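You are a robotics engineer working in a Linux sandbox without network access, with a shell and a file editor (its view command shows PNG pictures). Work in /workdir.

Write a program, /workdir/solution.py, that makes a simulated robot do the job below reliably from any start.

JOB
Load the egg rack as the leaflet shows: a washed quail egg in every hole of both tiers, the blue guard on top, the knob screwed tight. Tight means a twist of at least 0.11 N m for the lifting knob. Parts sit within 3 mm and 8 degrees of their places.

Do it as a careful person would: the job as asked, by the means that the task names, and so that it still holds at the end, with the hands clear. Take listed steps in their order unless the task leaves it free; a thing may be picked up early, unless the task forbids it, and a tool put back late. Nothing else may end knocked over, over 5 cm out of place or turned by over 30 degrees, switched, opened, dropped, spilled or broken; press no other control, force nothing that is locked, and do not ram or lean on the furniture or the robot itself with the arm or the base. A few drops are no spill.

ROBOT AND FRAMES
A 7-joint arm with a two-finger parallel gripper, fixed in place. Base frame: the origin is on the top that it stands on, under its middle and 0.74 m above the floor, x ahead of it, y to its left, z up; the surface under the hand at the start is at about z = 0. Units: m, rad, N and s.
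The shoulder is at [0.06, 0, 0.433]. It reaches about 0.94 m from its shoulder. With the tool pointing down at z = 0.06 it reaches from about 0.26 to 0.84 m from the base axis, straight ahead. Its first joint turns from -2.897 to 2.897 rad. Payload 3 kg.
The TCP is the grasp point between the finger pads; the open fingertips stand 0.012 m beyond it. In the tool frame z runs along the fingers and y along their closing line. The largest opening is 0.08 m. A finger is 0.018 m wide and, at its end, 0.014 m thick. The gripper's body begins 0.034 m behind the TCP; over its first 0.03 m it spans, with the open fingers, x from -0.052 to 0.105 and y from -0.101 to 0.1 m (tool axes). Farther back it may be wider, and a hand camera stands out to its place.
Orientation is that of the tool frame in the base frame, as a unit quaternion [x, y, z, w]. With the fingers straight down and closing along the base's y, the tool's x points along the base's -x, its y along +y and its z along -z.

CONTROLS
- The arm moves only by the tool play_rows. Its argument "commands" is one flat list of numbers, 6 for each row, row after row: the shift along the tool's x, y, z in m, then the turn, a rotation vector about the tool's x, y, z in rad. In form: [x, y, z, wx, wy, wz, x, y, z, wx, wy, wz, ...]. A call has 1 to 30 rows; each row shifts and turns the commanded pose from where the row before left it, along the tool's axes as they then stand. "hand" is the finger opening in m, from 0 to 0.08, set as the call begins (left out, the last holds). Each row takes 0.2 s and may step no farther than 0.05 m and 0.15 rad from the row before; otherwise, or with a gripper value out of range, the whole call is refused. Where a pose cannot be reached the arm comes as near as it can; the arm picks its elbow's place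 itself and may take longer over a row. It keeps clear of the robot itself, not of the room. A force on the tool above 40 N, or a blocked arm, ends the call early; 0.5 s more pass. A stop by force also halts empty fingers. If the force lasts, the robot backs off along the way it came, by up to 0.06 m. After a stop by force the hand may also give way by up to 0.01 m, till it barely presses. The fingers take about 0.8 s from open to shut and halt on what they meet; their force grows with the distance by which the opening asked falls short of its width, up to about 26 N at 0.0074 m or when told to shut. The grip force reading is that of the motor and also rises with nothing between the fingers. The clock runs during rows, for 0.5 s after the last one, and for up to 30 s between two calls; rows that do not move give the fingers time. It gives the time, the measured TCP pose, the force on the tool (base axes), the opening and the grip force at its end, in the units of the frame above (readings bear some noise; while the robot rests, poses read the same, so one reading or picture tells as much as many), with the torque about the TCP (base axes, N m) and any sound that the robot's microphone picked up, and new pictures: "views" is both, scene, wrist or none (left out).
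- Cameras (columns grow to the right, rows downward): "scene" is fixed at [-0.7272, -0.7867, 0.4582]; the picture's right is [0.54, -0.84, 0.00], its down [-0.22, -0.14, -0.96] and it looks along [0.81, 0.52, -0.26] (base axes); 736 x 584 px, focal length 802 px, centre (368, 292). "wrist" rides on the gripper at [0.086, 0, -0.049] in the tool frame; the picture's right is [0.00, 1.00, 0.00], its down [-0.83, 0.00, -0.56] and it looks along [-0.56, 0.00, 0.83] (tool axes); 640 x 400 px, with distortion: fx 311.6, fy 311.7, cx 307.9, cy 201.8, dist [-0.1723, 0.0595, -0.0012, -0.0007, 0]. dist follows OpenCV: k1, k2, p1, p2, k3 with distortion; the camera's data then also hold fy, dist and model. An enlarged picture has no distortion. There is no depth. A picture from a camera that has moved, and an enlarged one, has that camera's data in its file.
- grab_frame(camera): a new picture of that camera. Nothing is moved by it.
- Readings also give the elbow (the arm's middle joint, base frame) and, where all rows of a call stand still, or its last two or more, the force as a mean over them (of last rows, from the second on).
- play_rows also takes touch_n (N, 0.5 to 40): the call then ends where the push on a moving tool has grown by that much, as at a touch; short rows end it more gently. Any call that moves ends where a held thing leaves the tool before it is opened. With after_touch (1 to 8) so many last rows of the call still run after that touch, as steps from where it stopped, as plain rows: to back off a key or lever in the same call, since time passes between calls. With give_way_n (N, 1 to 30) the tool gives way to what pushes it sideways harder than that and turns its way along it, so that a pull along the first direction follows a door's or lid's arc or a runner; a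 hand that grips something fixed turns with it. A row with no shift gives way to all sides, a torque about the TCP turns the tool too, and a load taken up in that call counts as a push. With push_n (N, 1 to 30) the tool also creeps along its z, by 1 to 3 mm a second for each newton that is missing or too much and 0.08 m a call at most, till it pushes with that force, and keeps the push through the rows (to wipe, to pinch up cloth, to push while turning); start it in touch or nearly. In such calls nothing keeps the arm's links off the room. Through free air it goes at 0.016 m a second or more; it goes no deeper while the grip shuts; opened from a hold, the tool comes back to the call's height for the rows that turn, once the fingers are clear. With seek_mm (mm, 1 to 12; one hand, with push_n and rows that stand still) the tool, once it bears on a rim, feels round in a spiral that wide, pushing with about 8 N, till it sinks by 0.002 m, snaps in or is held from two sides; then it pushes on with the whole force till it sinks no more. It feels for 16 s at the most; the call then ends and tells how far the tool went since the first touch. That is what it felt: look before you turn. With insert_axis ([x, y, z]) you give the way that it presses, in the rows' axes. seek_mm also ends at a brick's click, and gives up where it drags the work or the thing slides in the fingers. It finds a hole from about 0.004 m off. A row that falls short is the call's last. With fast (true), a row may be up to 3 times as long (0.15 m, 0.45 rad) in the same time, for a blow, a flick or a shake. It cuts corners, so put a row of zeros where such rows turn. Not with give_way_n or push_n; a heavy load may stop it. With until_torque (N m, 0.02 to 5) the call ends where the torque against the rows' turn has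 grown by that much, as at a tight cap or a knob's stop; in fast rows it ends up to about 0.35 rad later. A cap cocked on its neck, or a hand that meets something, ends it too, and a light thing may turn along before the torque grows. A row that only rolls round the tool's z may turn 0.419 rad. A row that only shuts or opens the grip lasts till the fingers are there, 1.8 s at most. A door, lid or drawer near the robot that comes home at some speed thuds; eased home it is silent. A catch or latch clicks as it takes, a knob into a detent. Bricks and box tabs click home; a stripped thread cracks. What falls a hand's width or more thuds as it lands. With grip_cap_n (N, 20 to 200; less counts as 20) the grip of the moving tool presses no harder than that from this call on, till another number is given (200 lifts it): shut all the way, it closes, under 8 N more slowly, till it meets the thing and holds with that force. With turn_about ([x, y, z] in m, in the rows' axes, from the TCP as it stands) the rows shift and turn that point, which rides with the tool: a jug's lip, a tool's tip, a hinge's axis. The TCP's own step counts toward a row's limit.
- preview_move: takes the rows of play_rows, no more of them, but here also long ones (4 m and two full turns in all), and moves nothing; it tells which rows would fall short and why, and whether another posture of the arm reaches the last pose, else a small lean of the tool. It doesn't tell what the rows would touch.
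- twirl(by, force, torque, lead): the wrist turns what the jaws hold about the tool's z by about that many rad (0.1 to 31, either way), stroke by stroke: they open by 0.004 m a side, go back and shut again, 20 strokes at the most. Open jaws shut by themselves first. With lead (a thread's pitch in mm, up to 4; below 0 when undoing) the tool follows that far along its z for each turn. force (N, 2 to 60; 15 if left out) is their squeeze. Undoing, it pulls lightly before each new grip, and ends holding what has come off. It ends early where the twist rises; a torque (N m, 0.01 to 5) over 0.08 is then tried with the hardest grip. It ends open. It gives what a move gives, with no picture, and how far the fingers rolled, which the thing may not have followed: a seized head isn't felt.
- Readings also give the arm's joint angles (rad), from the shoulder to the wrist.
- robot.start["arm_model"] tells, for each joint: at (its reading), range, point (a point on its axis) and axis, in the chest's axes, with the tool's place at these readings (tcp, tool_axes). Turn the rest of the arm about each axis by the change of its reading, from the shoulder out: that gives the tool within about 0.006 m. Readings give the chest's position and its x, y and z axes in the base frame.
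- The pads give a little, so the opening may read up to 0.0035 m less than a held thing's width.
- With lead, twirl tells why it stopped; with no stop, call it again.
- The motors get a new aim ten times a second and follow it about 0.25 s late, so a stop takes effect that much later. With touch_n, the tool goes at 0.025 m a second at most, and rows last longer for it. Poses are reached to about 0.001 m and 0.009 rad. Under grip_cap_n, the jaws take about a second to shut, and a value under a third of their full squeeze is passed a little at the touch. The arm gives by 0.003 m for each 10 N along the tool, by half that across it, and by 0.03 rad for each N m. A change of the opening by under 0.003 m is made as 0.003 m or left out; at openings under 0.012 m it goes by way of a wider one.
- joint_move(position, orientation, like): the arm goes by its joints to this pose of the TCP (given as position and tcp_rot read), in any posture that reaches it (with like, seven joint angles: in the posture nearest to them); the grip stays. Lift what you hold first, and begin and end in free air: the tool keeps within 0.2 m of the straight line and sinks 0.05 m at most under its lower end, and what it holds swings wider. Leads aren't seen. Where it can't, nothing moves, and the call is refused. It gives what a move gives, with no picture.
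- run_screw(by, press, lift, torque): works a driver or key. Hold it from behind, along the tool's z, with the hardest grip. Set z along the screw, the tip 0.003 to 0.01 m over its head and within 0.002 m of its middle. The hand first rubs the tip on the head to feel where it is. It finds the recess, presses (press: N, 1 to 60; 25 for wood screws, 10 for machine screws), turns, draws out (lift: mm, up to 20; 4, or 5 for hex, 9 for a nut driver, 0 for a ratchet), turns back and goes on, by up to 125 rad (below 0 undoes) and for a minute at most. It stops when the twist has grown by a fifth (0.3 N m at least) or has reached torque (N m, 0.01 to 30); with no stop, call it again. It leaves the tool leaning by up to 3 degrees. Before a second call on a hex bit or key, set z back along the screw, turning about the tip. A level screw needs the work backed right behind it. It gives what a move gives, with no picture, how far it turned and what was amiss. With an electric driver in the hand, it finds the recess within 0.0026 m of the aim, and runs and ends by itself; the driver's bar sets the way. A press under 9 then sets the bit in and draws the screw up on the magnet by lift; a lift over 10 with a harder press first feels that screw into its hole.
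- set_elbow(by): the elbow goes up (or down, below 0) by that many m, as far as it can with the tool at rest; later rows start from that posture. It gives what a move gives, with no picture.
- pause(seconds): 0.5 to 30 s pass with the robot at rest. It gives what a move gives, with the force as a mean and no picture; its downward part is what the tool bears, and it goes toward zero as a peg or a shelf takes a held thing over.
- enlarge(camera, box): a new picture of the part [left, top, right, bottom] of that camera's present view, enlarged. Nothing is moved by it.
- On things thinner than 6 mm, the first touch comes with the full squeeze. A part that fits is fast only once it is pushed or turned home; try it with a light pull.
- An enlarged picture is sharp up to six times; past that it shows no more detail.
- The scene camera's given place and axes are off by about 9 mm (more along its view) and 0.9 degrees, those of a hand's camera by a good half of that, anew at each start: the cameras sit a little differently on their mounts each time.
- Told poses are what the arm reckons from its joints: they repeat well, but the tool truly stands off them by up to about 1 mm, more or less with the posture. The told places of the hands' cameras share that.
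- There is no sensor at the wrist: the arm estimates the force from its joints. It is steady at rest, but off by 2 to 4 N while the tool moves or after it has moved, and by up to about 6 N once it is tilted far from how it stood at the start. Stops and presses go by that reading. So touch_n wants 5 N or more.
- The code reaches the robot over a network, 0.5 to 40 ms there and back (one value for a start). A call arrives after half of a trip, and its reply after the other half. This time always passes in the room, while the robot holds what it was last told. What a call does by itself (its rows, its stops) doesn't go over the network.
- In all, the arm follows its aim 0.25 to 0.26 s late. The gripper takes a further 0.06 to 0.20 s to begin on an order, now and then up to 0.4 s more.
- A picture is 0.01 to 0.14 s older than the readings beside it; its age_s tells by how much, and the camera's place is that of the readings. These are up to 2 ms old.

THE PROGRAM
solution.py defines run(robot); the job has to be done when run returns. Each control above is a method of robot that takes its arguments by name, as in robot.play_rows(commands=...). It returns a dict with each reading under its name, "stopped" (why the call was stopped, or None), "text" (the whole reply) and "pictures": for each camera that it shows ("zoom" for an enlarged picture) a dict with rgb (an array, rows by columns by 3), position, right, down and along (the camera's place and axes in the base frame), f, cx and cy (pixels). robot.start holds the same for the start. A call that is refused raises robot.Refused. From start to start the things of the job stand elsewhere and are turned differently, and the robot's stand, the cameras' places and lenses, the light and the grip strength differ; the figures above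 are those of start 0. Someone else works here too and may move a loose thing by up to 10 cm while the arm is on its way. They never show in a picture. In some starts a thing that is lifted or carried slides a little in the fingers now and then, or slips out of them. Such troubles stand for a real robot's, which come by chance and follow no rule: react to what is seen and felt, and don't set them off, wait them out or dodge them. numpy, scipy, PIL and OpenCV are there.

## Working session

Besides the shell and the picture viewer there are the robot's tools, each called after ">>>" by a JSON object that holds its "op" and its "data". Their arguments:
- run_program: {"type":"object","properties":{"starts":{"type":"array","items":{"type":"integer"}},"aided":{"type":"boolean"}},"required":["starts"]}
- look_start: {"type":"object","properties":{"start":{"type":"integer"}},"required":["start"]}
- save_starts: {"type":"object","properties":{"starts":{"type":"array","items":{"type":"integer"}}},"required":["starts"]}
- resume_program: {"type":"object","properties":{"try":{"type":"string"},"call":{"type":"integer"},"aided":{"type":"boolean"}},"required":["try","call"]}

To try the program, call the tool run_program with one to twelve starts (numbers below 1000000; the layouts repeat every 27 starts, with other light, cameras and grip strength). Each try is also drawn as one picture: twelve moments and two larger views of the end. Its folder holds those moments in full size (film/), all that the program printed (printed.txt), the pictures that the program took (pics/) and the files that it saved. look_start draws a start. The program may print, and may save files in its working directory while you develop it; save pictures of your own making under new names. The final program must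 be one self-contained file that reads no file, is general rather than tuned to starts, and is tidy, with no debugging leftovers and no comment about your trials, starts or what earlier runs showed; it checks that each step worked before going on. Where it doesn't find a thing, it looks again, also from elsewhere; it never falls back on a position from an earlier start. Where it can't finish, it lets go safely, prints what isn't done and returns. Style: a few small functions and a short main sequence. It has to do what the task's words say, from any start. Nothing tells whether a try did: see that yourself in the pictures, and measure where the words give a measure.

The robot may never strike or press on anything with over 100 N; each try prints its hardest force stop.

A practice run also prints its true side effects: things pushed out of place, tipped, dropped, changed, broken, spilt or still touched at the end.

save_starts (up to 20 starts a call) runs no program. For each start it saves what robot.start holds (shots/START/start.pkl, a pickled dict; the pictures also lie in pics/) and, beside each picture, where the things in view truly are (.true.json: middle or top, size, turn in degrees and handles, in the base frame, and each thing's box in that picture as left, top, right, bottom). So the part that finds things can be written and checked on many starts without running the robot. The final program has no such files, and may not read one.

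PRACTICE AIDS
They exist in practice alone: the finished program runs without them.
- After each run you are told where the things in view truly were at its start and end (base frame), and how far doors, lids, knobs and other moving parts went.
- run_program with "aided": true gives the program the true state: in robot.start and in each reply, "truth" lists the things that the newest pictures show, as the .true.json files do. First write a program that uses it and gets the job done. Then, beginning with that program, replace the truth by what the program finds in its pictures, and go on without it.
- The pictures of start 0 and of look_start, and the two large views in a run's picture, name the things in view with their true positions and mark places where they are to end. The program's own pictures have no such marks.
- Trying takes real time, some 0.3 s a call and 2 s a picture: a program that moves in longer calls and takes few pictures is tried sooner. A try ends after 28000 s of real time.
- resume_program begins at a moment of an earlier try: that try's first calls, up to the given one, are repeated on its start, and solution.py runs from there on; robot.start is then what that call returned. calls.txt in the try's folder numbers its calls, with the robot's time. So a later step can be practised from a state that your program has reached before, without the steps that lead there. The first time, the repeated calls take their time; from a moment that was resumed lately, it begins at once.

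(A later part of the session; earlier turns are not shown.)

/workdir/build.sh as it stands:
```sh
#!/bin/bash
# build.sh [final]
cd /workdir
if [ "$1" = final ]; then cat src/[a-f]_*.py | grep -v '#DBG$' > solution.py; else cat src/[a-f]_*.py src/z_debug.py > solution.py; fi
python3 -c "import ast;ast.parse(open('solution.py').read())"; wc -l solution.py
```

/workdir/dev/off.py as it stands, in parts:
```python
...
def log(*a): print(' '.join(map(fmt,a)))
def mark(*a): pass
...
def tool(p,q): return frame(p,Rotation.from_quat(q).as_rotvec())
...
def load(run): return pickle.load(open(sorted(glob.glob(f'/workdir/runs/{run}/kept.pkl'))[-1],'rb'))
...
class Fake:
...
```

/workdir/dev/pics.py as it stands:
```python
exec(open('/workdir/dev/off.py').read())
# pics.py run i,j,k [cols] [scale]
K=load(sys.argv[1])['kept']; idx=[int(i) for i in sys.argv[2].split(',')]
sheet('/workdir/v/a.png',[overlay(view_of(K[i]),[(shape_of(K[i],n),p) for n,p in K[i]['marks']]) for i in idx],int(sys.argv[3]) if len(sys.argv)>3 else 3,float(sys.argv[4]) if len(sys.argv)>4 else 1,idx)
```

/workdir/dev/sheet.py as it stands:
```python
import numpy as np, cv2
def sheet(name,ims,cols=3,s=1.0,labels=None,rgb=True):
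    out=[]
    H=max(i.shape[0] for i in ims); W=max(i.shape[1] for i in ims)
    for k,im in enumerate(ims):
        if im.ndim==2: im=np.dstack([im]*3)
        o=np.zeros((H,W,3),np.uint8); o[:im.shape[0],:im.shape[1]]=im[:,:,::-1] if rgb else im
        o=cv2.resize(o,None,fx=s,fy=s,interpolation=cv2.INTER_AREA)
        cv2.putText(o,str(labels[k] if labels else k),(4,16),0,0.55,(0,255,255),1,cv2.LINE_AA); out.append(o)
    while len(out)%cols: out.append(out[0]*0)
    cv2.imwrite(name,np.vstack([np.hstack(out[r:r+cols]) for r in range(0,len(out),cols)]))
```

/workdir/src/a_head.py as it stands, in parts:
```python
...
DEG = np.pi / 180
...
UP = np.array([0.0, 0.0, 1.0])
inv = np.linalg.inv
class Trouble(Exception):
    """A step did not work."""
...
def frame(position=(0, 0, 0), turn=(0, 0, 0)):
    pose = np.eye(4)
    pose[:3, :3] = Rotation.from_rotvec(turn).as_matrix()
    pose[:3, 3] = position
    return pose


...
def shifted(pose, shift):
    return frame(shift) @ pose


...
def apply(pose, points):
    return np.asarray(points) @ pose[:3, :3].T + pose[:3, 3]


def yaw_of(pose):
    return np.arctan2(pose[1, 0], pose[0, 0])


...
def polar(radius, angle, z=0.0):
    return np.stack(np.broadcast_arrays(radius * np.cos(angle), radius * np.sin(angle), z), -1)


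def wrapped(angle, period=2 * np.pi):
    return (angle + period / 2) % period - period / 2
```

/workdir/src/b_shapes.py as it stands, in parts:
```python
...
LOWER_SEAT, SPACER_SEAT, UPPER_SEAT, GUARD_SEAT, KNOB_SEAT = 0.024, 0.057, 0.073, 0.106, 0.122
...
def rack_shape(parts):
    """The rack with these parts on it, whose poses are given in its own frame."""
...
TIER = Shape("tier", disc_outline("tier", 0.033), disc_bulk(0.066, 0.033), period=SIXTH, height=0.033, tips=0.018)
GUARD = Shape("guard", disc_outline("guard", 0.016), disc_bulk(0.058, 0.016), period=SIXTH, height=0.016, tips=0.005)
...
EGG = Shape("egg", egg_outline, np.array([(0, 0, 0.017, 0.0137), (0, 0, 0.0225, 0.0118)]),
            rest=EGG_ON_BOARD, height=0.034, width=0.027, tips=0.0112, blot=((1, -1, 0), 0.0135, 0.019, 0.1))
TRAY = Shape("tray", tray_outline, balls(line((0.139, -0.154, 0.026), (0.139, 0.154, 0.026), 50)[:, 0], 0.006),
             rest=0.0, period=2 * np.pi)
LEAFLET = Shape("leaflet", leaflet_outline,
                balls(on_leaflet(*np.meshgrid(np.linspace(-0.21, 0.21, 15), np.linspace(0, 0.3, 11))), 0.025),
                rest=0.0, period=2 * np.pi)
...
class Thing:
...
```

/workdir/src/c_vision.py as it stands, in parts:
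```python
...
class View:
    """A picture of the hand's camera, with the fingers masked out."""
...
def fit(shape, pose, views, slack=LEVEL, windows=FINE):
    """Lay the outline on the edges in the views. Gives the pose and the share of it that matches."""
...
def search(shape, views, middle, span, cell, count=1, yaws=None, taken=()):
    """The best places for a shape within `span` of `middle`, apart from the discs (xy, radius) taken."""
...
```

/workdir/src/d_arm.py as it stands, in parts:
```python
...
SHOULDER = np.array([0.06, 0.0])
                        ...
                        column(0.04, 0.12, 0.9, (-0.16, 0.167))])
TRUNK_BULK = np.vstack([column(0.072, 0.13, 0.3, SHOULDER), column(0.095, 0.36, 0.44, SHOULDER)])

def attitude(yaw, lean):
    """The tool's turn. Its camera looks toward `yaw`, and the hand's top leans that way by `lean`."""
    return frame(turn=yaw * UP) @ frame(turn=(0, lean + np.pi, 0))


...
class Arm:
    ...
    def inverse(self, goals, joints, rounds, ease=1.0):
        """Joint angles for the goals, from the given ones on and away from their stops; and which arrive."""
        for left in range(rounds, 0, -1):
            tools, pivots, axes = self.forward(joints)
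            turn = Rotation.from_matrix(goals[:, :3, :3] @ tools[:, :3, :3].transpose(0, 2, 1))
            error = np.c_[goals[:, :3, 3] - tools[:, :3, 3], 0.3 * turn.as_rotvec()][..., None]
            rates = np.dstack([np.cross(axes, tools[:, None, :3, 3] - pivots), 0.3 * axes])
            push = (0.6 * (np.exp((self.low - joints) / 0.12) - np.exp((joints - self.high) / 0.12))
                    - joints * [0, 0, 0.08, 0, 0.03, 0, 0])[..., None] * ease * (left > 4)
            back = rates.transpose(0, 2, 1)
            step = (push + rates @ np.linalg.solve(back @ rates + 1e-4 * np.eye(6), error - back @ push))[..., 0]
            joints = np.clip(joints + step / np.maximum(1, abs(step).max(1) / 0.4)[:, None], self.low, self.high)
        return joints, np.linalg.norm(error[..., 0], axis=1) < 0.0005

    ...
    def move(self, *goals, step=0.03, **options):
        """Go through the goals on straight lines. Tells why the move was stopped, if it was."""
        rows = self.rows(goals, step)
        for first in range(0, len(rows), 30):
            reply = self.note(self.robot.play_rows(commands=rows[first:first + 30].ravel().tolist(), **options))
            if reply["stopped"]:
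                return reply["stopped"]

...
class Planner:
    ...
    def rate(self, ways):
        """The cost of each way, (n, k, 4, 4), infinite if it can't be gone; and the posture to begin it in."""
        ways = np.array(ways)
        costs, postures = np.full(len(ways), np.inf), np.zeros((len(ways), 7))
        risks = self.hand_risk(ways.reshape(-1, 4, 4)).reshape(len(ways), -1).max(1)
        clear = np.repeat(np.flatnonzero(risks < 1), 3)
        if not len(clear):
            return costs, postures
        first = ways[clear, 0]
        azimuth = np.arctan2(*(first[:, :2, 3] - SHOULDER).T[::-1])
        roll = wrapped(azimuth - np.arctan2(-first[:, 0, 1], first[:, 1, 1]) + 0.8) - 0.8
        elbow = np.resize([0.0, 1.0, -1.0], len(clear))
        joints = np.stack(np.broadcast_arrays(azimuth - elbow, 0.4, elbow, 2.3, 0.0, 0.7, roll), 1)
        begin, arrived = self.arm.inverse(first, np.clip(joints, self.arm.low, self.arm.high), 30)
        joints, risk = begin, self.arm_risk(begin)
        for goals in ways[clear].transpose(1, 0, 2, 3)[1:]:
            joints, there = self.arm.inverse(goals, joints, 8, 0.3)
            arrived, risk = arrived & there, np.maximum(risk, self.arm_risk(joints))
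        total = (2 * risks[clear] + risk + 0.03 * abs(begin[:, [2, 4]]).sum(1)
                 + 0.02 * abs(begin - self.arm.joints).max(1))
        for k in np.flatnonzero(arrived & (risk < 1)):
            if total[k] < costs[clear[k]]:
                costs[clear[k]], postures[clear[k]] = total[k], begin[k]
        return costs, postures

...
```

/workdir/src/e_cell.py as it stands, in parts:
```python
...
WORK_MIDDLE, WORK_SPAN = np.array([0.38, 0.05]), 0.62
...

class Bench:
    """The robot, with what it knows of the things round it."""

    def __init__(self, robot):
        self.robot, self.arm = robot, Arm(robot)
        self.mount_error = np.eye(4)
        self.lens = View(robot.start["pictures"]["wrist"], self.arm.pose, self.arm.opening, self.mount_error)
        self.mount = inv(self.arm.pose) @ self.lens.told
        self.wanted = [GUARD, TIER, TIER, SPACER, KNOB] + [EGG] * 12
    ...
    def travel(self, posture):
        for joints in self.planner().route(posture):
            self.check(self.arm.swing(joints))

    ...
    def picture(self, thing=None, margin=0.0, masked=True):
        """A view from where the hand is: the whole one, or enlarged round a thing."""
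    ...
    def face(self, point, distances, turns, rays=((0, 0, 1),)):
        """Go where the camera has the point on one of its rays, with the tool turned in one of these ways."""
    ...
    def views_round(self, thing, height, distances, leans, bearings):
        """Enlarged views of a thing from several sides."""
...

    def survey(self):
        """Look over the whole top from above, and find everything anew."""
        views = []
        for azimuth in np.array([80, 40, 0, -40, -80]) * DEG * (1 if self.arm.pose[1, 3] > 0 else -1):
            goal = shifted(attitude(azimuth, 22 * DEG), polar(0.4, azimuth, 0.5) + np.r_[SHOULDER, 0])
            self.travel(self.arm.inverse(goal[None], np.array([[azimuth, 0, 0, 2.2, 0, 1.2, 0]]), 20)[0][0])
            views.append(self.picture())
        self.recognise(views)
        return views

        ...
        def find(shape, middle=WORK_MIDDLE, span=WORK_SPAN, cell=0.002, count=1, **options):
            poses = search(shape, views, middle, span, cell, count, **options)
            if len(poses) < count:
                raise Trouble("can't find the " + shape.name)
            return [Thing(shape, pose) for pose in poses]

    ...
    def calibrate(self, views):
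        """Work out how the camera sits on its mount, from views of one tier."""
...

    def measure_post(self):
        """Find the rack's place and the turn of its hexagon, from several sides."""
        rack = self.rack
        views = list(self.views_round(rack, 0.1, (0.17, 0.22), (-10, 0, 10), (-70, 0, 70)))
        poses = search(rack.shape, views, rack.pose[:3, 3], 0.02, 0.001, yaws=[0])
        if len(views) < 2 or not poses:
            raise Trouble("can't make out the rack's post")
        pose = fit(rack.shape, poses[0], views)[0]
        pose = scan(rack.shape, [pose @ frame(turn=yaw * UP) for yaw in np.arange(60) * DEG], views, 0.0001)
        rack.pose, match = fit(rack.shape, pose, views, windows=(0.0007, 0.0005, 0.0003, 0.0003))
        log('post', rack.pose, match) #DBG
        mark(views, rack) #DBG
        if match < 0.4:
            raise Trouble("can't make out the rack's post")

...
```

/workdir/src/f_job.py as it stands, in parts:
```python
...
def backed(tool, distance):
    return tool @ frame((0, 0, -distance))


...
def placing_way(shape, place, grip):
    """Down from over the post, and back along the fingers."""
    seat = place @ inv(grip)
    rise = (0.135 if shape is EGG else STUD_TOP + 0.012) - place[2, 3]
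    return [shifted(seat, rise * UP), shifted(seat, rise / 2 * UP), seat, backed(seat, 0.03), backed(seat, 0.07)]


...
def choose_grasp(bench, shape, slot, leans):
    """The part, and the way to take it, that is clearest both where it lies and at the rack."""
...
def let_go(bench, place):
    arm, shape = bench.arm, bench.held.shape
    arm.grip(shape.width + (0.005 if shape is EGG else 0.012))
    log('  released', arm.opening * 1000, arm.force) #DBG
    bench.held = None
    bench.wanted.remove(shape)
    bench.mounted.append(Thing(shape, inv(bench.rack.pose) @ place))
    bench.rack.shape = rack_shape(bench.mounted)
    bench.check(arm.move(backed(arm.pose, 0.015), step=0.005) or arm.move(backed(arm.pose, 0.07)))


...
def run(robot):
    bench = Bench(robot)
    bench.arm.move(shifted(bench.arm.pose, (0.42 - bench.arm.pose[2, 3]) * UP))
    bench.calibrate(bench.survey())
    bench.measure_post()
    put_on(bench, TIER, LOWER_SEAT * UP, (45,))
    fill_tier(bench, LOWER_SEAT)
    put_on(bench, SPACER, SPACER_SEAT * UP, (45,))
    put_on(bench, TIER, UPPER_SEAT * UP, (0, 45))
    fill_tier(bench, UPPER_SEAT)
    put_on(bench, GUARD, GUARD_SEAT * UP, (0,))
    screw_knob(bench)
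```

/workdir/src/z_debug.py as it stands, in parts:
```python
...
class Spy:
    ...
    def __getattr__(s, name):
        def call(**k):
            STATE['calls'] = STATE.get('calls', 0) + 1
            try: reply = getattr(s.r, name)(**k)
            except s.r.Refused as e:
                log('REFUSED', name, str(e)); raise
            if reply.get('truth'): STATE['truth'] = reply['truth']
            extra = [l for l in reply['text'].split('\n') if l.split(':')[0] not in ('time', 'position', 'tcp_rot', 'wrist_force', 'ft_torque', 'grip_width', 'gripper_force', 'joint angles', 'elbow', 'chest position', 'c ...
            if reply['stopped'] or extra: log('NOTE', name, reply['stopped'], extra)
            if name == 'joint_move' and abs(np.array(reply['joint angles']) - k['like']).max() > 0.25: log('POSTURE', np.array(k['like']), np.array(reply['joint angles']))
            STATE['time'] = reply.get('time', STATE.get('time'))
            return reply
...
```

```bash
cd /workdir && python3 - <<'E'
import re
p='src/d_arm.py'; s=open(p).read()
s=s.replace("joints * [0, 0, 0.08, 0, 0.03, 0, 0]","joints * [0, 0, 0.08, 0, 0, 0, 0]")
old=s[s.index("        clear = np.repeat(np.flatnonzero(risks < 1), 3)"):s.index("        begin, arrived = self.arm.inverse(first")]
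new='''        clear = np.repeat(np.flatnonzero(risks < 1), len(POSTURES))
        if not len(clear):
            return costs, postures
        first = ways[clear, 0]
        azimuth = np.arctan2(*(first[:, :2, 3] - SHOULDER).T[::-1])
        elbow, wrist = np.resize(POSTURES, (len(clear), 2)).T
        roll = wrapped(azimuth - np.arctan2(-first[:, 0, 1], first[:, 1, 1]) - 0.8 * wrist + 0.8) - 0.8
        joints = np.stack(np.broadcast_arrays(azimuth - elbow, 0.4, elbow, 2.3, wrist, 0.7 - 0.3 * abs(wrist), roll), 1)
'''
s=s.replace(old,new)
s=s.replace('''TRUNK_BULK = np.vstack''','''POSTURES = [(0, 0), (1, 0), (-1, 0), (0.4, 1.9), (-0.4, -1.9)]      # first guesses for the 3rd and 5th joint
TRUNK_BULK = np.vstack''')
s=s.replace("0.03 * abs(begin[:, [2, 4]]).sum(1)","0.06 * abs(begin[:, [2, 4]]).sum(1)")
open(p,'w').write(s)

p='src/e_cell.py'; s=open(p).read()
old=s[s.index("    def survey(self):"):s.index("    def measure_post(self):")]
new='''    def fan(self):
        """Views of the whole top, from high above."""
        for azimuth in np.array([80, 40, 0, -40, -80]) * DEG * (1 if self.arm.pose[1, 3] > 0 else -1):
            goal = shifted(attitude(azimuth, 22 * DEG), polar(0.4, azimuth, 0.5) + np.r_[SHOULDER, 0])
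            self.travel(self.arm.inverse(goal[None], np.array([[azimuth, 0, 0, 2.2, 0, 1.2, 0]]), 20)[0][0])
            yield self.picture()

    def overview(self, point, bearing=0):
        """A whole view from above a point."""
        outward = np.arctan2(*(point[:2] - SHOULDER)[::-1]) + bearing * DEG
        turns = [attitude(outward + off * DEG, lean * DEG) for off in (-25, 0, 25) for lean in (10, 22, 34)]
        self.face(np.r_[point[:2], 0.02], (0.44, 0.52), turns, [(0, -0.18, 1)])
        return self.picture()

    def get_bearings(self):
        """Find the rack, the tray and the leaflet, and check the camera's mount by views of one tier."""
        views = list(self.fan())
        guard, = find(GUARD, views, WORK_MIDDLE, WORK_SPAN, 0.003)
        tiers = find(TIER, views, guard.pose[:2, 3], 0.3, count=2, besides=[guard])
        self.rack, = find(rack_shape([]), views, guard.pose[:2, 3], 0.4, besides=[guard, *tiers], yaws=[0])
        between = (tiers[0].pose[:3, 3] + tiers[1].pose[:3, 3]) / 2
        tray, = find(TRAY, views, between, 0.16, 0.004, yaws=np.arange(0, np.pi, 2 * DEG))
        if apply(inv(tray.pose), between)[0] > 0:
            tray.pose = tray.pose @ frame(turn=np.pi * UP)
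        leaflet, = find(LEAFLET, views, self.rack.pose[:3, 3] + 0.25 * tray.pose[:3, 0], 0.22, 0.005,
                        yaws=yaw_of(tray.pose) + np.arange(-24, 25, 2) * DEG)
        self.scenery, self.loose = [tray, leaflet], [guard, *tiers]
        self.refit_scenery(views)
        tier = min(tiers, key=lambda thing: abs(np.linalg.norm(thing.pose[:2, 3] - SHOULDER) - 0.45))
        close = list(self.views_round(tier, 0.003, (0.19, 0.24, 0.3), (0, 15, 30, 45), (-90, -30, 30, 90, 170)))
        self.mount_error = mount_error_from(tier, close)
        for view in views:
            view.camera = view.told @ self.mount_error
        self.refit_scenery(views)

    def refit_scenery(self, views):
        for thing in self.scenery:
            thing.pose, match = fit(thing.shape, thing.pose, views, windows=(0.02, 0.012, 0.008, 0.005))
            log('scenery', thing.shape.name, thing.pose, match) #DBG
            mark(views, thing) #DBG

    def take_stock(self):
        """Find all the parts that are still to go on."""
        tray, rack = self.scenery[0].pose[:3, 3], self.rack.pose[:3, 3]
        board = apply(self.scenery[0].pose, apply(inv(self.scenery[0].pose), rack) * [1, 1.8, 1])
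        views = [self.overview(tray), self.overview(board)]
        found = []
        for shape in dict.fromkeys(self.wanted):
            found += find(shape, views, *((board, 0.2) if shape is EGG else (tray, 0.2)),
                          count=self.wanted.count(shape), besides=[self.rack, *found])
        self.loose = found
        for thing in found: #DBG
            log('stock', thing.shape.name, thing.pose) #DBG
            mark(views, thing) #DBG

'''
s=s.replace(old,new)
s=s.replace('''class Bench:''','''def find(shape, views, middle, span, cell=0.002, count=1, besides=(), yaws=None):
    taken = [(thing.pose[:2, 3], 0.07 if thing.shape.period else 0.02) for thing in besides]
    poses = search(shape, views, middle, span, cell, count, yaws, taken)
    if len(poses) < count:
        raise Trouble("can't find the " + shape.name)
    return [Thing(shape, pose) for pose in poses]


class Bench:''')
open(p,'w').write(s)
p='src/f_job.py'; s=open(p).read()
s=s.replace("    bench.calibrate(bench.survey())\n","    bench.get_bearings()\n    bench.take_stock()\n")
s=s.replace("backed(seat, 0.03), backed(seat, 0.07)]","backed(seat, 0.02), backed(seat, 0.045)]").replace("arm.move(backed(arm.pose, 0.07)))","arm.move(backed(arm.pose, 0.03)))")
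open(p,'w').write(s)
E
./build.sh
cat > /tmp/t2.py <<'E'
exec(open('/workdir/dev/off.py').read())
for s in (3,20):
    D=pickle.load(open(f'runs/006_start{s}/log.pkl','rb')); b=Bench(Fake(D['start']))
    V=[View(l['pic'],tool(l['r']['position'],l['r']['tcp_rot']),0.08,np.eye(4)) for l in D['log']]
    b.fan=lambda:V
    b.views_round=lambda *a:[]
    mount_error_from=lambda *a:np.eye(4)
    t=time.time(); b.get_bearings(); print('t',time.time()-t)
    for sh,slot,leans in ((TIER,LOWER_SEAT*UP,(45,)),(TIER,UPPER_SEAT*UP,(0,45)),(GUARD,GUARD_SEAT*UP,(0,))):
        t=time.time()
        try: choose_grasp(b,sh,slot,leans)
        except Trouble as e: print(e)
        print('   t %.1f'%(time.time()-t))
E
python3 /tmp/t2.py
```

```text
1077 solution.py
  search guard 0.67 (632.0 371.0 10.0 y0.0 t0.0)
  search tier 0.79 (638.0 237.0 10.0 y0.0 t0.0)
  search tier 0.33 (796.0 243.0 10.0 y5.0 t0.0)
  search rack 0.50 (458.5 275.5 0.0 y0.0 t0.0)
  search tray 0.69 (715.2 302.2 0.0 y92.0 t0.0)
  search leaflet 0.48 (501.8 507.3 0.0 y98.0 t0.0)
scenery tray (715.5 305.0 0.0 y92.2 t0.0) 0.70
scenery leaflet (496.3 501.6 0.0 y98.1 t0.0) 0.63
scenery tray (715.6 305.0 0.0 y92.3 t0.0) 0.70
scenery leaflet (496.4 501.5 0.0 y98.1 t0.0) 0.64
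t 10.222554922103882
grasp tier 1.97 1.45 (638.0 237.0 10.0 y0.0 t0.0) yaw 330.00 lean 45.00 [0.14 1.32 0.06 0.81 0.42 1.65 0.59]
   t 0.3
grasp tier 1.21 0.70 (638.0 237.0 10.0 y0.0 t0.0) yaw 330.00 lean 45.00 [0.14 1.32 0.06 0.81 0.42 1.65 0.59]
   t 0.3
grasp guard 0.69 0.58 (632.0 371.0 10.0 y0.0 t0.0) yaw 90.00 lean 0.00 [0.58 0.88 0.00 1.61 0.00 0.65 -1.00]
   t 0.1
  search guard 0.69 (359.0 -73.0 10.0 y35.0 t0.0)
  search tier 0.90 (239.0 -245.0 10.0 y35.0 t0.0)
  search tier 0.84 (221.0 -83.0 10.0 y35.0 t0.0)
  search rack 0.52 (309.5 123.5 0.0 y0.0 t0.0)
  search tray 0.70 (292.2 -157.8 0.0 y6.0 t0.0)
  search leaflet 0.54 (530.1 106.6 0.0 y6.0 t0.0)
scenery tray (293.7 -158.8 0.0 y5.3 t0.0) 0.66
scenery leaflet (529.0 112.8 0.0 y5.3 t0.0) 0.59
scenery tray (293.7 -158.7 0.0 y5.2 t0.0) 0.62
scenery leaflet (529.0 112.8 0.0 y5.3 t0.0) 0.59
t 10.461336135864258
grasp tier 1.92 1.44 (239.0 -245.0 10.0 y35.0 t0.0) yaw 300.00 lean 45.00 [-0.99 0.60 0.01 2.22 0.05 1.10 0.03]
   t 0.2
grasp tier 1.16 0.69 (239.0 -245.0 10.0 y35.0 t0.0) yaw 300.00 lean 45.00 [-0.99 0.60 0.01 2.22 0.05 1.10 0.03]
   t 0.3
grasp guard 1.22 1.03 (359.0 -73.0 10.0 y35.0 t0.0) yaw 15.00 lean 0.00 [-0.51 0.37 -0.01 2.77 -1.30 -0.00 0.53]
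   t 0.1
```

>>> {"op": "run_program", "data": {"starts": [18]}}

```text
start 18: the program ran to its end; ended at 434 s after 345 calls; force stops 0; side effects: er egg2 is still touched; picture: runs/007_start18/film.png
truly, at the start (base frame, m): egg rack foot middle [0.391, 0.221, 0.067], turned -108.0 degrees; egg tier middle [0.255, 0.033, 0.027], turned -94.0 degrees; washed quail egg middle [0.212, 0.534, 0.03], turned -90.0 degrees; washed quail egg middle [0.213, 0.482, 0.03], turned 0.0 degrees; washed quail egg middle [0.213, 0.43, 0.03], turned 90.0 degrees; washed quail egg middle [0.214, 0.378, 0.03], turned -180.0 degrees; washed quail egg middle [0.264, 0.535, 0.03], turned -90.0 degrees; washed quail egg middle [0.265, 0.483, 0.03], turned 0.0 degrees; egg tier middle [0.243, -0.126, 0.027], turned -94.0 degrees; washed quail egg middle [0.265, 0.431, 0.03], turned 90.0 degrees; washed quail egg middle [0.266, 0.379, 0.03], turned -180.0 degrees; washed quail egg middle [0.316, 0.535, 0.03], turned -90.0 degrees; washed quail egg middle [0.317, 0.483, 0.03], turned 0.0 degrees; washed quail egg middle [0.317, 0.431, 0.03], turned 90.0 degrees; washed quail egg middle [0.318, 0.379, 0.03], turned -180.0 degrees; orange spacer middle [0.342, -0.104, 0.018], turned -87.0 degrees
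truly, at the end (base frame, m): egg rack foot middle [0.391, 0.221, 0.067], turned -108.0 degrees; egg tier middle [0.391, 0.221, 0.09], turned -45.0 degrees; washed quail egg middle [0.402, 0.266, 0.036], turned -101.0 degrees; washed quail egg middle [0.358, 0.254, 0.036], turned 46.0 degrees; washed quail egg middle [0.379, 0.182, 0.09], turned -75.0 degrees; washed quail egg middle [0.21, 0.38, 0.03], turned 179.0 degrees; washed quail egg middle [0.435, 0.233, 0.036], turned -93.0 degrees; egg tier middle [0.391, 0.221, 0.041], turned 15.0 degrees; washed quail egg middle [0.346, 0.209, 0.085], turned -75.0 degrees; washed quail egg middle [0.262, 0.381, 0.03], turned 179.0 degrees; washed quail egg middle [0.346, 0.21, 0.036], turned 103.0 degrees; washed quail egg middle [0.424, 0.189, 0.036], turned -41.0 degrees; washed quail egg middle [0.403, 0.266, 0.085], turned 121.0 degrees; washed quail egg middle [0.358, 0.254, 0.085], turned -76.0 degrees; blue egg guard middle [0.39, 0.023, 0.018], turned -94.0 degrees; lifting knob middle [0.405, -0.147, 0.025], turned -99.0 degrees
r(HOLE_CIRCLE, hole * SIXTH, level + EGG_IN_TIER), (0, 15, 30, 45))
    ~~~~~~^^^^^^^^^^^^^^^^^^^^^^^^^^^^^^^^^^^^^^^^^^^^^^^^^^^^^^^^^^^^^^^^^^^^^^^^^^^^^^^^^^^^
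  File "solution.py", line 992, in put_on
    lower(bench, place)
    ~~~~~^^^^^^^^^^^^^^
  File "solution.py", line 986, in lower
    raise Trouble("the " + shape.name + " does not go down")
<run_path>.Trouble: the egg does not go down

mounted 12 real 281 s, cpu 41 s
```

```bash
cd /workdir && grep -v '  search' runs/007_start18/log.txt | cut -c1-210 | head -150
```

```text
 16 scenery tray (318.3 -53.7 0.0 y-4.0 t0.0) 0.59 pic 0,1,2,3,4
 16 scenery leaflet (518.8 158.4 0.0 y-4.6 t0.0) 0.49 pic 0,1,2,3,4
 32 calib rms 0.11 5 [1.92 -1.13 6.45] [-0.35 -0.03 0.28]
 32 scenery tray (310.3 -48.7 0.0 y-4.2 t0.0) 0.80 pic 0,1,2,3,4
 32 scenery leaflet (517.4 158.7 0.0 y-4.3 t0.0) 0.63 pic 0,1,2,3,4
 39 stock guard (388.3 25.3 10.0 y25.0 t0.0) pic 10,11
 39 stock tier (242.3 -124.7 10.0 y25.0 t0.0) pic 10,11
 39 stock tier (254.3 35.3 10.0 y25.0 t0.0) pic 10,11
 39 stock spacer (340.1 -102.9 10.0 y0.0 t0.0) pic 10,11
 39 stock knob (410.9 -144.1 10.0 y0.0 t0.0) pic 10,11
 39 stock egg (313.9 484.7 13.0 y0.0 t0.0) pic 10,11
 39 stock egg (261.9 432.7 13.0 y0.0 t0.0) pic 10,11
 39 stock egg (315.9 380.7 13.0 y0.0 t0.0) pic 10,11
 39 stock egg (211.9 382.7 13.0 y0.0 t0.0) pic 10,11
 39 stock egg (209.9 484.7 13.0 y0.0 t0.0) pic 10,11
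 39 stock egg (261.9 536.7 13.0 y0.0 t0.0) pic 10,11
 39 stock egg (313.9 432.7 13.0 y0.0 t0.0) pic 10,11
 39 stock egg (263.9 380.7 13.0 y0.0 t0.0) pic 10,11
 39 stock egg (209.9 536.7 13.0 y0.0 t0.0) pic 10,11
 39 stock egg (261.9 484.7 13.0 y0.0 t0.0) pic 10,11
 39 stock egg (209.9 430.7 13.0 y0.0 t0.0) pic 10,11
 39 stock egg (311.9 536.7 13.0 y0.0 t0.0) pic 10,11
 48 post (389.8 221.8 0.0 y10.9 t0.0) 0.66 pic 12,13,14
 48 grasp tier 1.97 1.49 (242.3 -124.7 10.0 y25.0 t0.0) yaw 330.00 lean 45.00 [-0.56 0.49 -0.01 2.50 -0.04 0.95 -0.01]
 51 sight tier (241.7 -125.6 10.0 y25.6 t0.0) match 1.00 moved 1.09 pic 15
 53 NOTE play_rows None ['mean force: [1.32, 0.65, -0.48]']
 55   at grasp [-0.01 0.04 0.65] [-0.10 -0.10 -0.40]
 56 NOTE play_rows None ['mean force: [-0.21, -0.04, -0.48]']
 56   gripped 20.20 [-0.10 -0.10 -0.50]
 57 place 1.51 (390.3 223.9 57.5 y-104.8 t45.1) [0.81 0.42 -0.05 2.24 -0.39 1.21 -0.28]
 63 sight rack (390.0 221.9 0.0 y15.5 t0.0) match 0.72 moved 0.23 pic 16
 68 held tier shift [-1.52 1.23 -1.52] turn [2.65 -0.45 -2.87] match 0.93 width 20.20 pic 17
 71   lowered [0.08 -0.26 0.29] [-0.20 1.10 2.50] None
 72 NOTE play_rows None ['mean force: [1.07, -1.01, 1.53]']
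 72   released 34.20 [1.50 -2.10 0.60]
 74 grasp egg 1.06 0.71 (209.9 536.7 13.0 y0.0 t0.0) yaw 135.00 lean 30.00 [1.50 0.78 -0.05 1.77 -0.45 0.98 -0.57]
 77 sight egg (211.0 535.0 13.0 y0.0 t0.0) match 0.77 moved 2.06 pic 18
 79 NOTE play_rows None ['mean force: [2.44, -1.3, -1.4]']
 81   at grasp [0.35 0.38 0.01] [1.50 0.30 -1.20]
 82 NOTE play_rows None ['mean force: [1.4, 0.31, -1.11]']
 82   gripped 25.20 [1.40 0.20 -1.20]
 83 place 0.71 (401.2 268.0 46.8 y-59.6 t30.3) [0.93 0.33 -0.14 2.45 -0.79 0.68 -0.61]
 86 sight rack (389.6 221.5 0.0 y15.7 t0.0) match 0.86 moved 0.57 pic 19
 88 held egg shift [-1.56 0.29 0.82] turn [-0.66 -0.58 -0.39] match 0.98 width 25.00 pic 20
 91   lowered [-0.43 0.05 -0.70] [-0.40 -2.30 -0.30] None
 92 NOTE play_rows None ['mean force: [0.48, -1.84, -0.82]']
 92   released 32.00 [0.90 -1.50 -0.80]
 94 grasp egg 1.14 0.79 (209.9 484.7 13.0 y0.0 t0.0) yaw 135.00 lean 30.00 [1.50 0.68 -0.06 1.98 -0.48 0.88 -0.52]
 97 sight egg (211.3 483.1 13.0 y0.0 t0.0) match 0.88 moved 2.12 pic 21
 99 NOTE play_rows None ['mean force: [2.11, -0.59, -1.23]']
101   at grasp [-1.16 -0.29 -0.29] [0.90 -0.60 -0.30]
102 NOTE play_rows None ['mean force: [0.6, -0.48, -0.35]']
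102   gripped 25.20 [0.30 -0.50 -0.50]
103 place 0.79 (354.6 252.6 46.5 y0.9 t29.9) [0.69 0.21 -0.01 2.65 -1.99 0.34 -0.53]
107 sight rack (389.7 221.8 0.0 y15.7 t0.0) match 0.80 moved 0.27 pic 22
109 held egg shift [-1.55 -0.40 -0.23] turn [1.25 -2.04 0.72] match 1.00 width 25.00 pic 23
112   lowered [-0.48 -0.31 -0.56] [1.80 -1.60 -1.60] None
113 NOTE play_rows None ['mean force: [1.75, -1.61, -1.52]']
113   released 32.00 [1.60 -1.60 -1.60]
115 grasp egg 1.29 0.89 (311.9 536.7 13.0 y0.0 t0.0) yaw 45.00 lean 30.00 [0.96 1.03 0.15 1.28 0.01 1.34 0.28]
121 sight egg (314.4 535.5 13.0 y0.0 t0.0) match 0.91 moved 2.77 pic 24
123 NOTE play_rows None ['mean force: [-0.11, -0.54, 0.0]']
125   at grasp [0.18 -0.04 0.01] [2.30 -0.70 1.70]
126 NOTE play_rows None ['mean force: [2.62, -0.88, 1.53]']
126   gripped 25.40 [2.70 -0.70 1.60]
127 place 0.85 (344.5 208.0 46.8 y60.2 t29.8) [0.59 0.17 0.08 2.71 2.47 0.28 0.31]
133 sight rack (389.9 221.9 0.0 y15.7 t0.0) match 0.76 moved 0.27 pic 25
135 held egg shift [-1.88 -4.13 0.33] turn [7.64 3.79 4.39] match 0.76 width 25.00 pic 26
138   lowered [0.05 -0.47 -1.36] [1.90 0.00 -1.30] None
139 NOTE play_rows None ['mean force: [2.0, 0.02, -1.15]']
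139   released 32.00 [1.90 0.10 -1.10]
141 grasp egg 1.06 0.75 (261.9 536.7 13.0 y0.0 t0.0) yaw 75.00 lean 30.00 [1.23 0.98 -0.01 1.36 -0.04 1.32 -0.06]
149 sight egg (261.4 535.1 13.0 y0.0 t0.0) match 0.72 moved 1.65 pic 27
151 NOTE play_rows None ['mean force: [0.85, -2.07, -0.43]']
153   at grasp [-0.26 0.57 0.41] [0.40 -0.30 0.50]
154 NOTE play_rows None ['mean force: [0.39, -0.33, 0.57]']
154   gripped 25.60 [0.30 -0.20 0.60]
155 place 0.65 (379.9 175.9 47.2 y120.8 t30.0) [0.24 0.20 0.15 2.67 0.97 0.60 0.51]
160 sight rack (389.8 221.9 0.0 y15.6 t0.0) match 0.74 moved 0.12 pic 28
162 held egg shift [-1.04 -1.79 0.73] turn [1.70 -1.16 0.99] match 0.98 width 25.60 pic 29
165   lowered [0.15 0.26 -1.17] [0.20 -0.60 0.80] None
166 NOTE play_rows None ['mean force: [0.35, -0.53, 0.92]']
166   released 32.60 [0.20 -0.50 1.00]
168 grasp egg 1.49 1.16 (313.9 484.7 13.0 y0.0 t0.0) yaw 45.00 lean 30.00 [1.02 0.89 0.02 1.54 0.11 1.22 0.18]
173 sight egg (313.3 484.9 13.0 y0.0 t0.0) match 0.94 moved 0.63 pic 30
175 NOTE play_rows None ['mean force: [0.99, -0.83, 0.0]']
177   at grasp [0.18 0.24 0.21] [2.00 -0.50 1.80]
178 NOTE play_rows None ['mean force: [1.61, 0.05, 1.08]']
178   gripped 25.40 [1.50 0.20 0.70]
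179 place 1.15 (424.5 189.8 47.0 y-179.5 t30.0) [0.39 0.37 0.02 2.33 0.23 0.94 0.21]
182 sight rack (389.4 222.1 0.0 y15.6 t0.0) match 0.78 moved 0.45 pic 31
184 held egg shift [-1.66 0.31 -0.03] turn [0.31 -3.18 0.18] match 1.00 width 25.40 pic 32
187   lowered [-0.25 -0.23 -1.24] [1.50 -0.40 0.90] None
188 NOTE play_rows None ['mean force: [1.02, -0.34, 0.87]']
188   released 32.20 [0.90 -0.40 0.70]
190 grasp egg 2.21 2.06 (261.9 484.7 13.0 y0.0 t0.0) yaw 75.00 lean 15.00 [1.19 0.65 -0.01 1.99 -0.04 0.76 -0.09]
193 sight egg (261.1 484.3 13.0 y0.0 t0.0) match 0.88 moved 0.82 pic 33
195 NOTE play_rows None ['mean force: [2.36, -0.71, -1.14]']
197   at grasp [0.08 0.37 -0.02] [1.80 -0.80 0.30]
198 NOTE play_rows None ['mean force: [1.66, -1.01, 0.26]']
198   gripped 25.60 [1.50 -1.10 0.40]
199 place 2.03 (434.8 234.2 45.8 y165.6 t15.2) [0.52 0.32 0.01 2.44 0.32 0.60 0.49]
202 sight rack (389.4 222.4 0.0 y15.2 t0.0) match 0.70 moved 0.29 pic 34
204 held egg shift [-1.13 -0.98 2.57] turn [3.04 4.35 0.82] match 0.79 width 25.40 pic 35
207   lowered [0.28 0.01 -0.26] [-0.10 -0.20 0.70] None
208 NOTE play_rows None ['mean force: [0.53, -0.36, 0.45]']
208   released 32.40 [0.70 -0.40 0.40]
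210 grasp spacer 2.70 1.44 (340.1 -102.9 10.0 y0.0 t0.0) yaw 90.00 lean 45.00 [1.40 0.88 -0.81 2.85 -0.05 0.13 -0.88]
216 sight spacer (340.3 -103.4 10.0 y0.0 t0.0) match 0.60 moved 0.47 pic 36
218 NOTE play_rows None ['mean force: [1.02, -2.58, 0.41]']
220   at grasp [0.63 0.14 -0.45] [2.90 -0.70 -0.20]
221 NOTE play_rows None ['mean force: [2.82, -0.69, -0.14]']
221   gripped 21.20 [2.90 -0.70 -0.10]
222 place 1.44 (391.1 224.0 74.4 y-120.3 t44.9) [0.74 0.49 -0.04 2.17 -0.24 1.24 -0.17]
228 sight rack (389.4 222.3 0.0 y15.4 t0.0) match 0.65 moved 0.09 pic 37
231 held spacer shift [2.19 0.33 -0.21] turn [0.04 3.04 0.01] match 0.80 width 21.20 pic 38
233 NOTE play_rows stopped in row 23: the force on the tool changed by as much as was asked; the commanded pose now lies on the row's line, as far along as the tool got ["stopped in row 23: the force on the too
233   lowered [0.53 -0.97 2.42] [0.50 -1.90 2.50] stopped in row 23: the force on the tool changed by as much as was asked; the commanded pose now lies on the row's line, as far along as the tool got
234 NOTE play_rows None ['mean force: [0.85, -0.95, 1.63]']
234   released 34.40 [1.00 -0.70 1.50]
236 grasp tier 1.16 0.69 (254.3 35.3 10.0 y25.0 t0.0) yaw 0.00 lean 45.00 [0.10 0.46 -0.00 2.57 0.09 0.90 0.01]
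241 sight tier (254.1 34.0 10.0 y25.7 t0.0) match 1.00 moved 1.29 pic 39
243 NOTE play_rows None ['mean force: [0.72, -0.51, 0.53]']
245   at grasp [-0.57 -0.10 0.15] [0.80 -1.00 0.80]
246 NOTE play_rows None ['mean force: [1.03, -0.76, 1.05]']
246   gripped 23.00 [1.10 -0.40 1.50]
247 place 0.73 (390.5 223.4 106.0 y-130.8 t44.9) [0.68 0.46 -0.02 2.16 -0.15 1.30 -0.11]
252 sight rack (389.5 222.4 0.0 y15.4 t0.0) match 0.59 moved 0.15 pic 40
257 held tier shift [-0.51 0.94 -0.31] turn [-0.24 0.02 -0.08] match 0.98 width 23.00 pic 41
259   lowered [-0.14 -0.95 -0.15] [0.90 -1.60 2.10] None
260 NOTE play_rows None ['mean force: [1.04, -1.45, 1.05]']
260   released 34.00 [1.00 -1.40 0.70]
262 grasp egg 0.67 0.32 (313.9 432.7 13.0 y0.0 t0.0) yaw 45.00 lean 30.00 [0.98 0.78 0.02 1.76 0.10 1.12 0.14]
265 sight egg (313.7 433.6 13.0 y0.0 t0.0) match 0.84 moved 0.97 pic 42
267 NOTE play_rows None ['mean force: [0.15, -0.88, 0.14]']
269   at grasp [0.62 0.32 -0.39] [2.10 -1.50 -0.20]
270 NOTE play_rows None ['mean force: [1.86, -1.07, -0.08]']
270   gripped 25.40 [1.80 -0.90 -0.10]
271 place 0.39 (401.9 269.0 95.4 y-104.6 t29.7) [0.79 0.41 -0.04 2.28 -0.32 0.93 -0.31]
274 sight rack (389.5 222.2 0.0 y15.1 t0.0) match 0.99 moved 0.22 pic 43
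276 held egg shift [-2.43 0.88 -0.33] turn [-0.39 -2.50 -0.21] match 0.97 width 25.00 pic 44
279   lowered [-0.91 0.37 -0.90] [1.90 -0.90 1.50] None
280 NOTE play_rows None ['mean force: [1.94, -1.68, 1.03]']
280   released 32.00 [2.10 -1.90 1.10]
282 grasp egg 0.81 0.62 (315.9 380.7 13.0 y0.0 t0.0) yaw 45.00 lean 15.00 [0.95 0.52 0.01 2.24 0.06 0.63 0.12]
285 sight egg (314.9 382.3 13.0 y0.0 t0.0) match 0.78 moved 1.88 pic 45
287 NOTE play_rows None ['mean force: [3.27, -1.74, 0.12]']
289   at grasp [-0.35 0.48 -0.02] [1.50 -0.50 -0.60]
290 NOTE play_rows None ['mean force: [1.18, -0.79, -1.27]']
290   gripped 25.00 [1.10 -0.80 -1.50]
```

View /workdir/runs/007_start18/film.png

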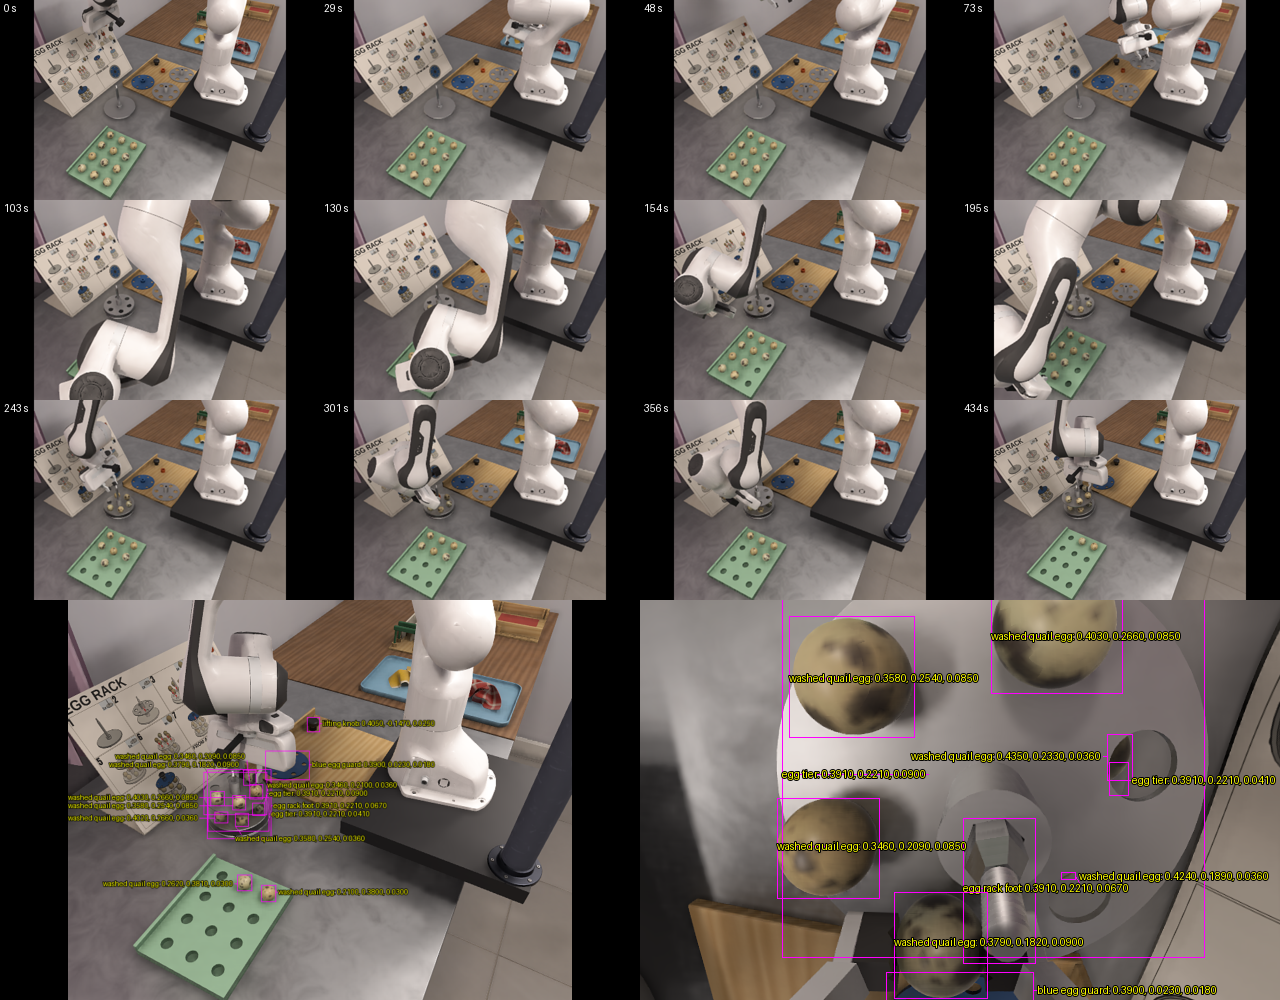

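```bash
cd /workdir && sed -i "s/'taken', 'every row is in reach')/'taken', 'every row is in reach', 'mean force')/; s/log('NOTE', name, reply\['stopped'\], extra)/log('NOTE', name, extra or reply['stopped'])/" src/z_debug.py; grep -v '  search\|mean force' runs/007_start18/log.txt | cut -c1-170 | sed -n '/^290/,/Traceback/p' | grep -v 'at grasp\|gripped\|released'; python3 dev/pics.py 007* 20,26,35,44,47,50,53,38,17 3 0.6
```

```text
291 place 0.64 (355.8 254.6 94.8 y-30.1 t15.1) [0.81 0.21 -0.15 2.69 -0.98 0.26 -1.00]
294 sight rack (389.4 221.8 0.0 y15.8 t0.0) match 0.79 moved 0.41 pic 46
297 held egg shift [-4.36 0.16 1.91] turn [0.98 4.19 0.27] match 0.74 width 25.00 pic 47
300   lowered [0.12 0.28 -1.10] [0.30 -1.10 -0.60] None
303 grasp egg 0.93 0.71 (261.9 432.7 13.0 y0.0 t0.0) yaw 45.00 lean 15.00 [1.08 0.55 0.02 2.18 0.11 0.66 0.22]
306 sight egg (260.3 433.7 13.0 y0.0 t0.0) match 0.77 moved 1.86 pic 48
312 place 0.68 (344.3 208.5 95.3 y60.9 t14.7) [0.63 0.21 0.20 2.69 1.84 0.02 1.06]
315 sight rack (389.9 222.0 0.0 y16.4 t0.0) match 0.75 moved 0.50 pic 49
318 held egg shift [-3.58 -2.73 2.10] turn [3.67 2.82 0.93] match 0.74 width 25.00 pic 50
321   lowered [0.04 -0.22 -0.69] [0.50 -1.10 -0.30] None
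324 grasp egg 0.82 0.64 (209.9 430.7 13.0 y0.0 t0.0) yaw 75.00 lean 15.00 [1.25 0.52 -0.01 2.25 -0.02 0.63 -0.04]
330 sight egg (207.8 433.1 13.0 y0.0 t0.0) match 0.91 moved 3.17 pic 51
336 place 0.64 (379.1 176.9 94.6 y91.1 t14.8) [0.43 0.18 0.17 2.75 1.17 0.21 0.99]
339 sight rack (389.7 221.9 0.0 y16.1 t0.0) match 0.82 moved 0.22 pic 52
342 held egg shift [-3.71 0.97 -3.29] turn [-3.48 -2.23 -0.91] match 0.85 width 25.40 pic 53
345 NOTE play_rows stopped in row 3: the force on the tool changed by as much as was asked; the commanded pose now lies on the row's line, as far along as the tool got ["
345   lowered [0.44 0.81 5.37] [0.70 -2.40 0.30] stopped in row 3: the force on the tool changed by as much as was asked; the commanded pose now lies on the row's line, a
345 Traceback (most recent call last):
```

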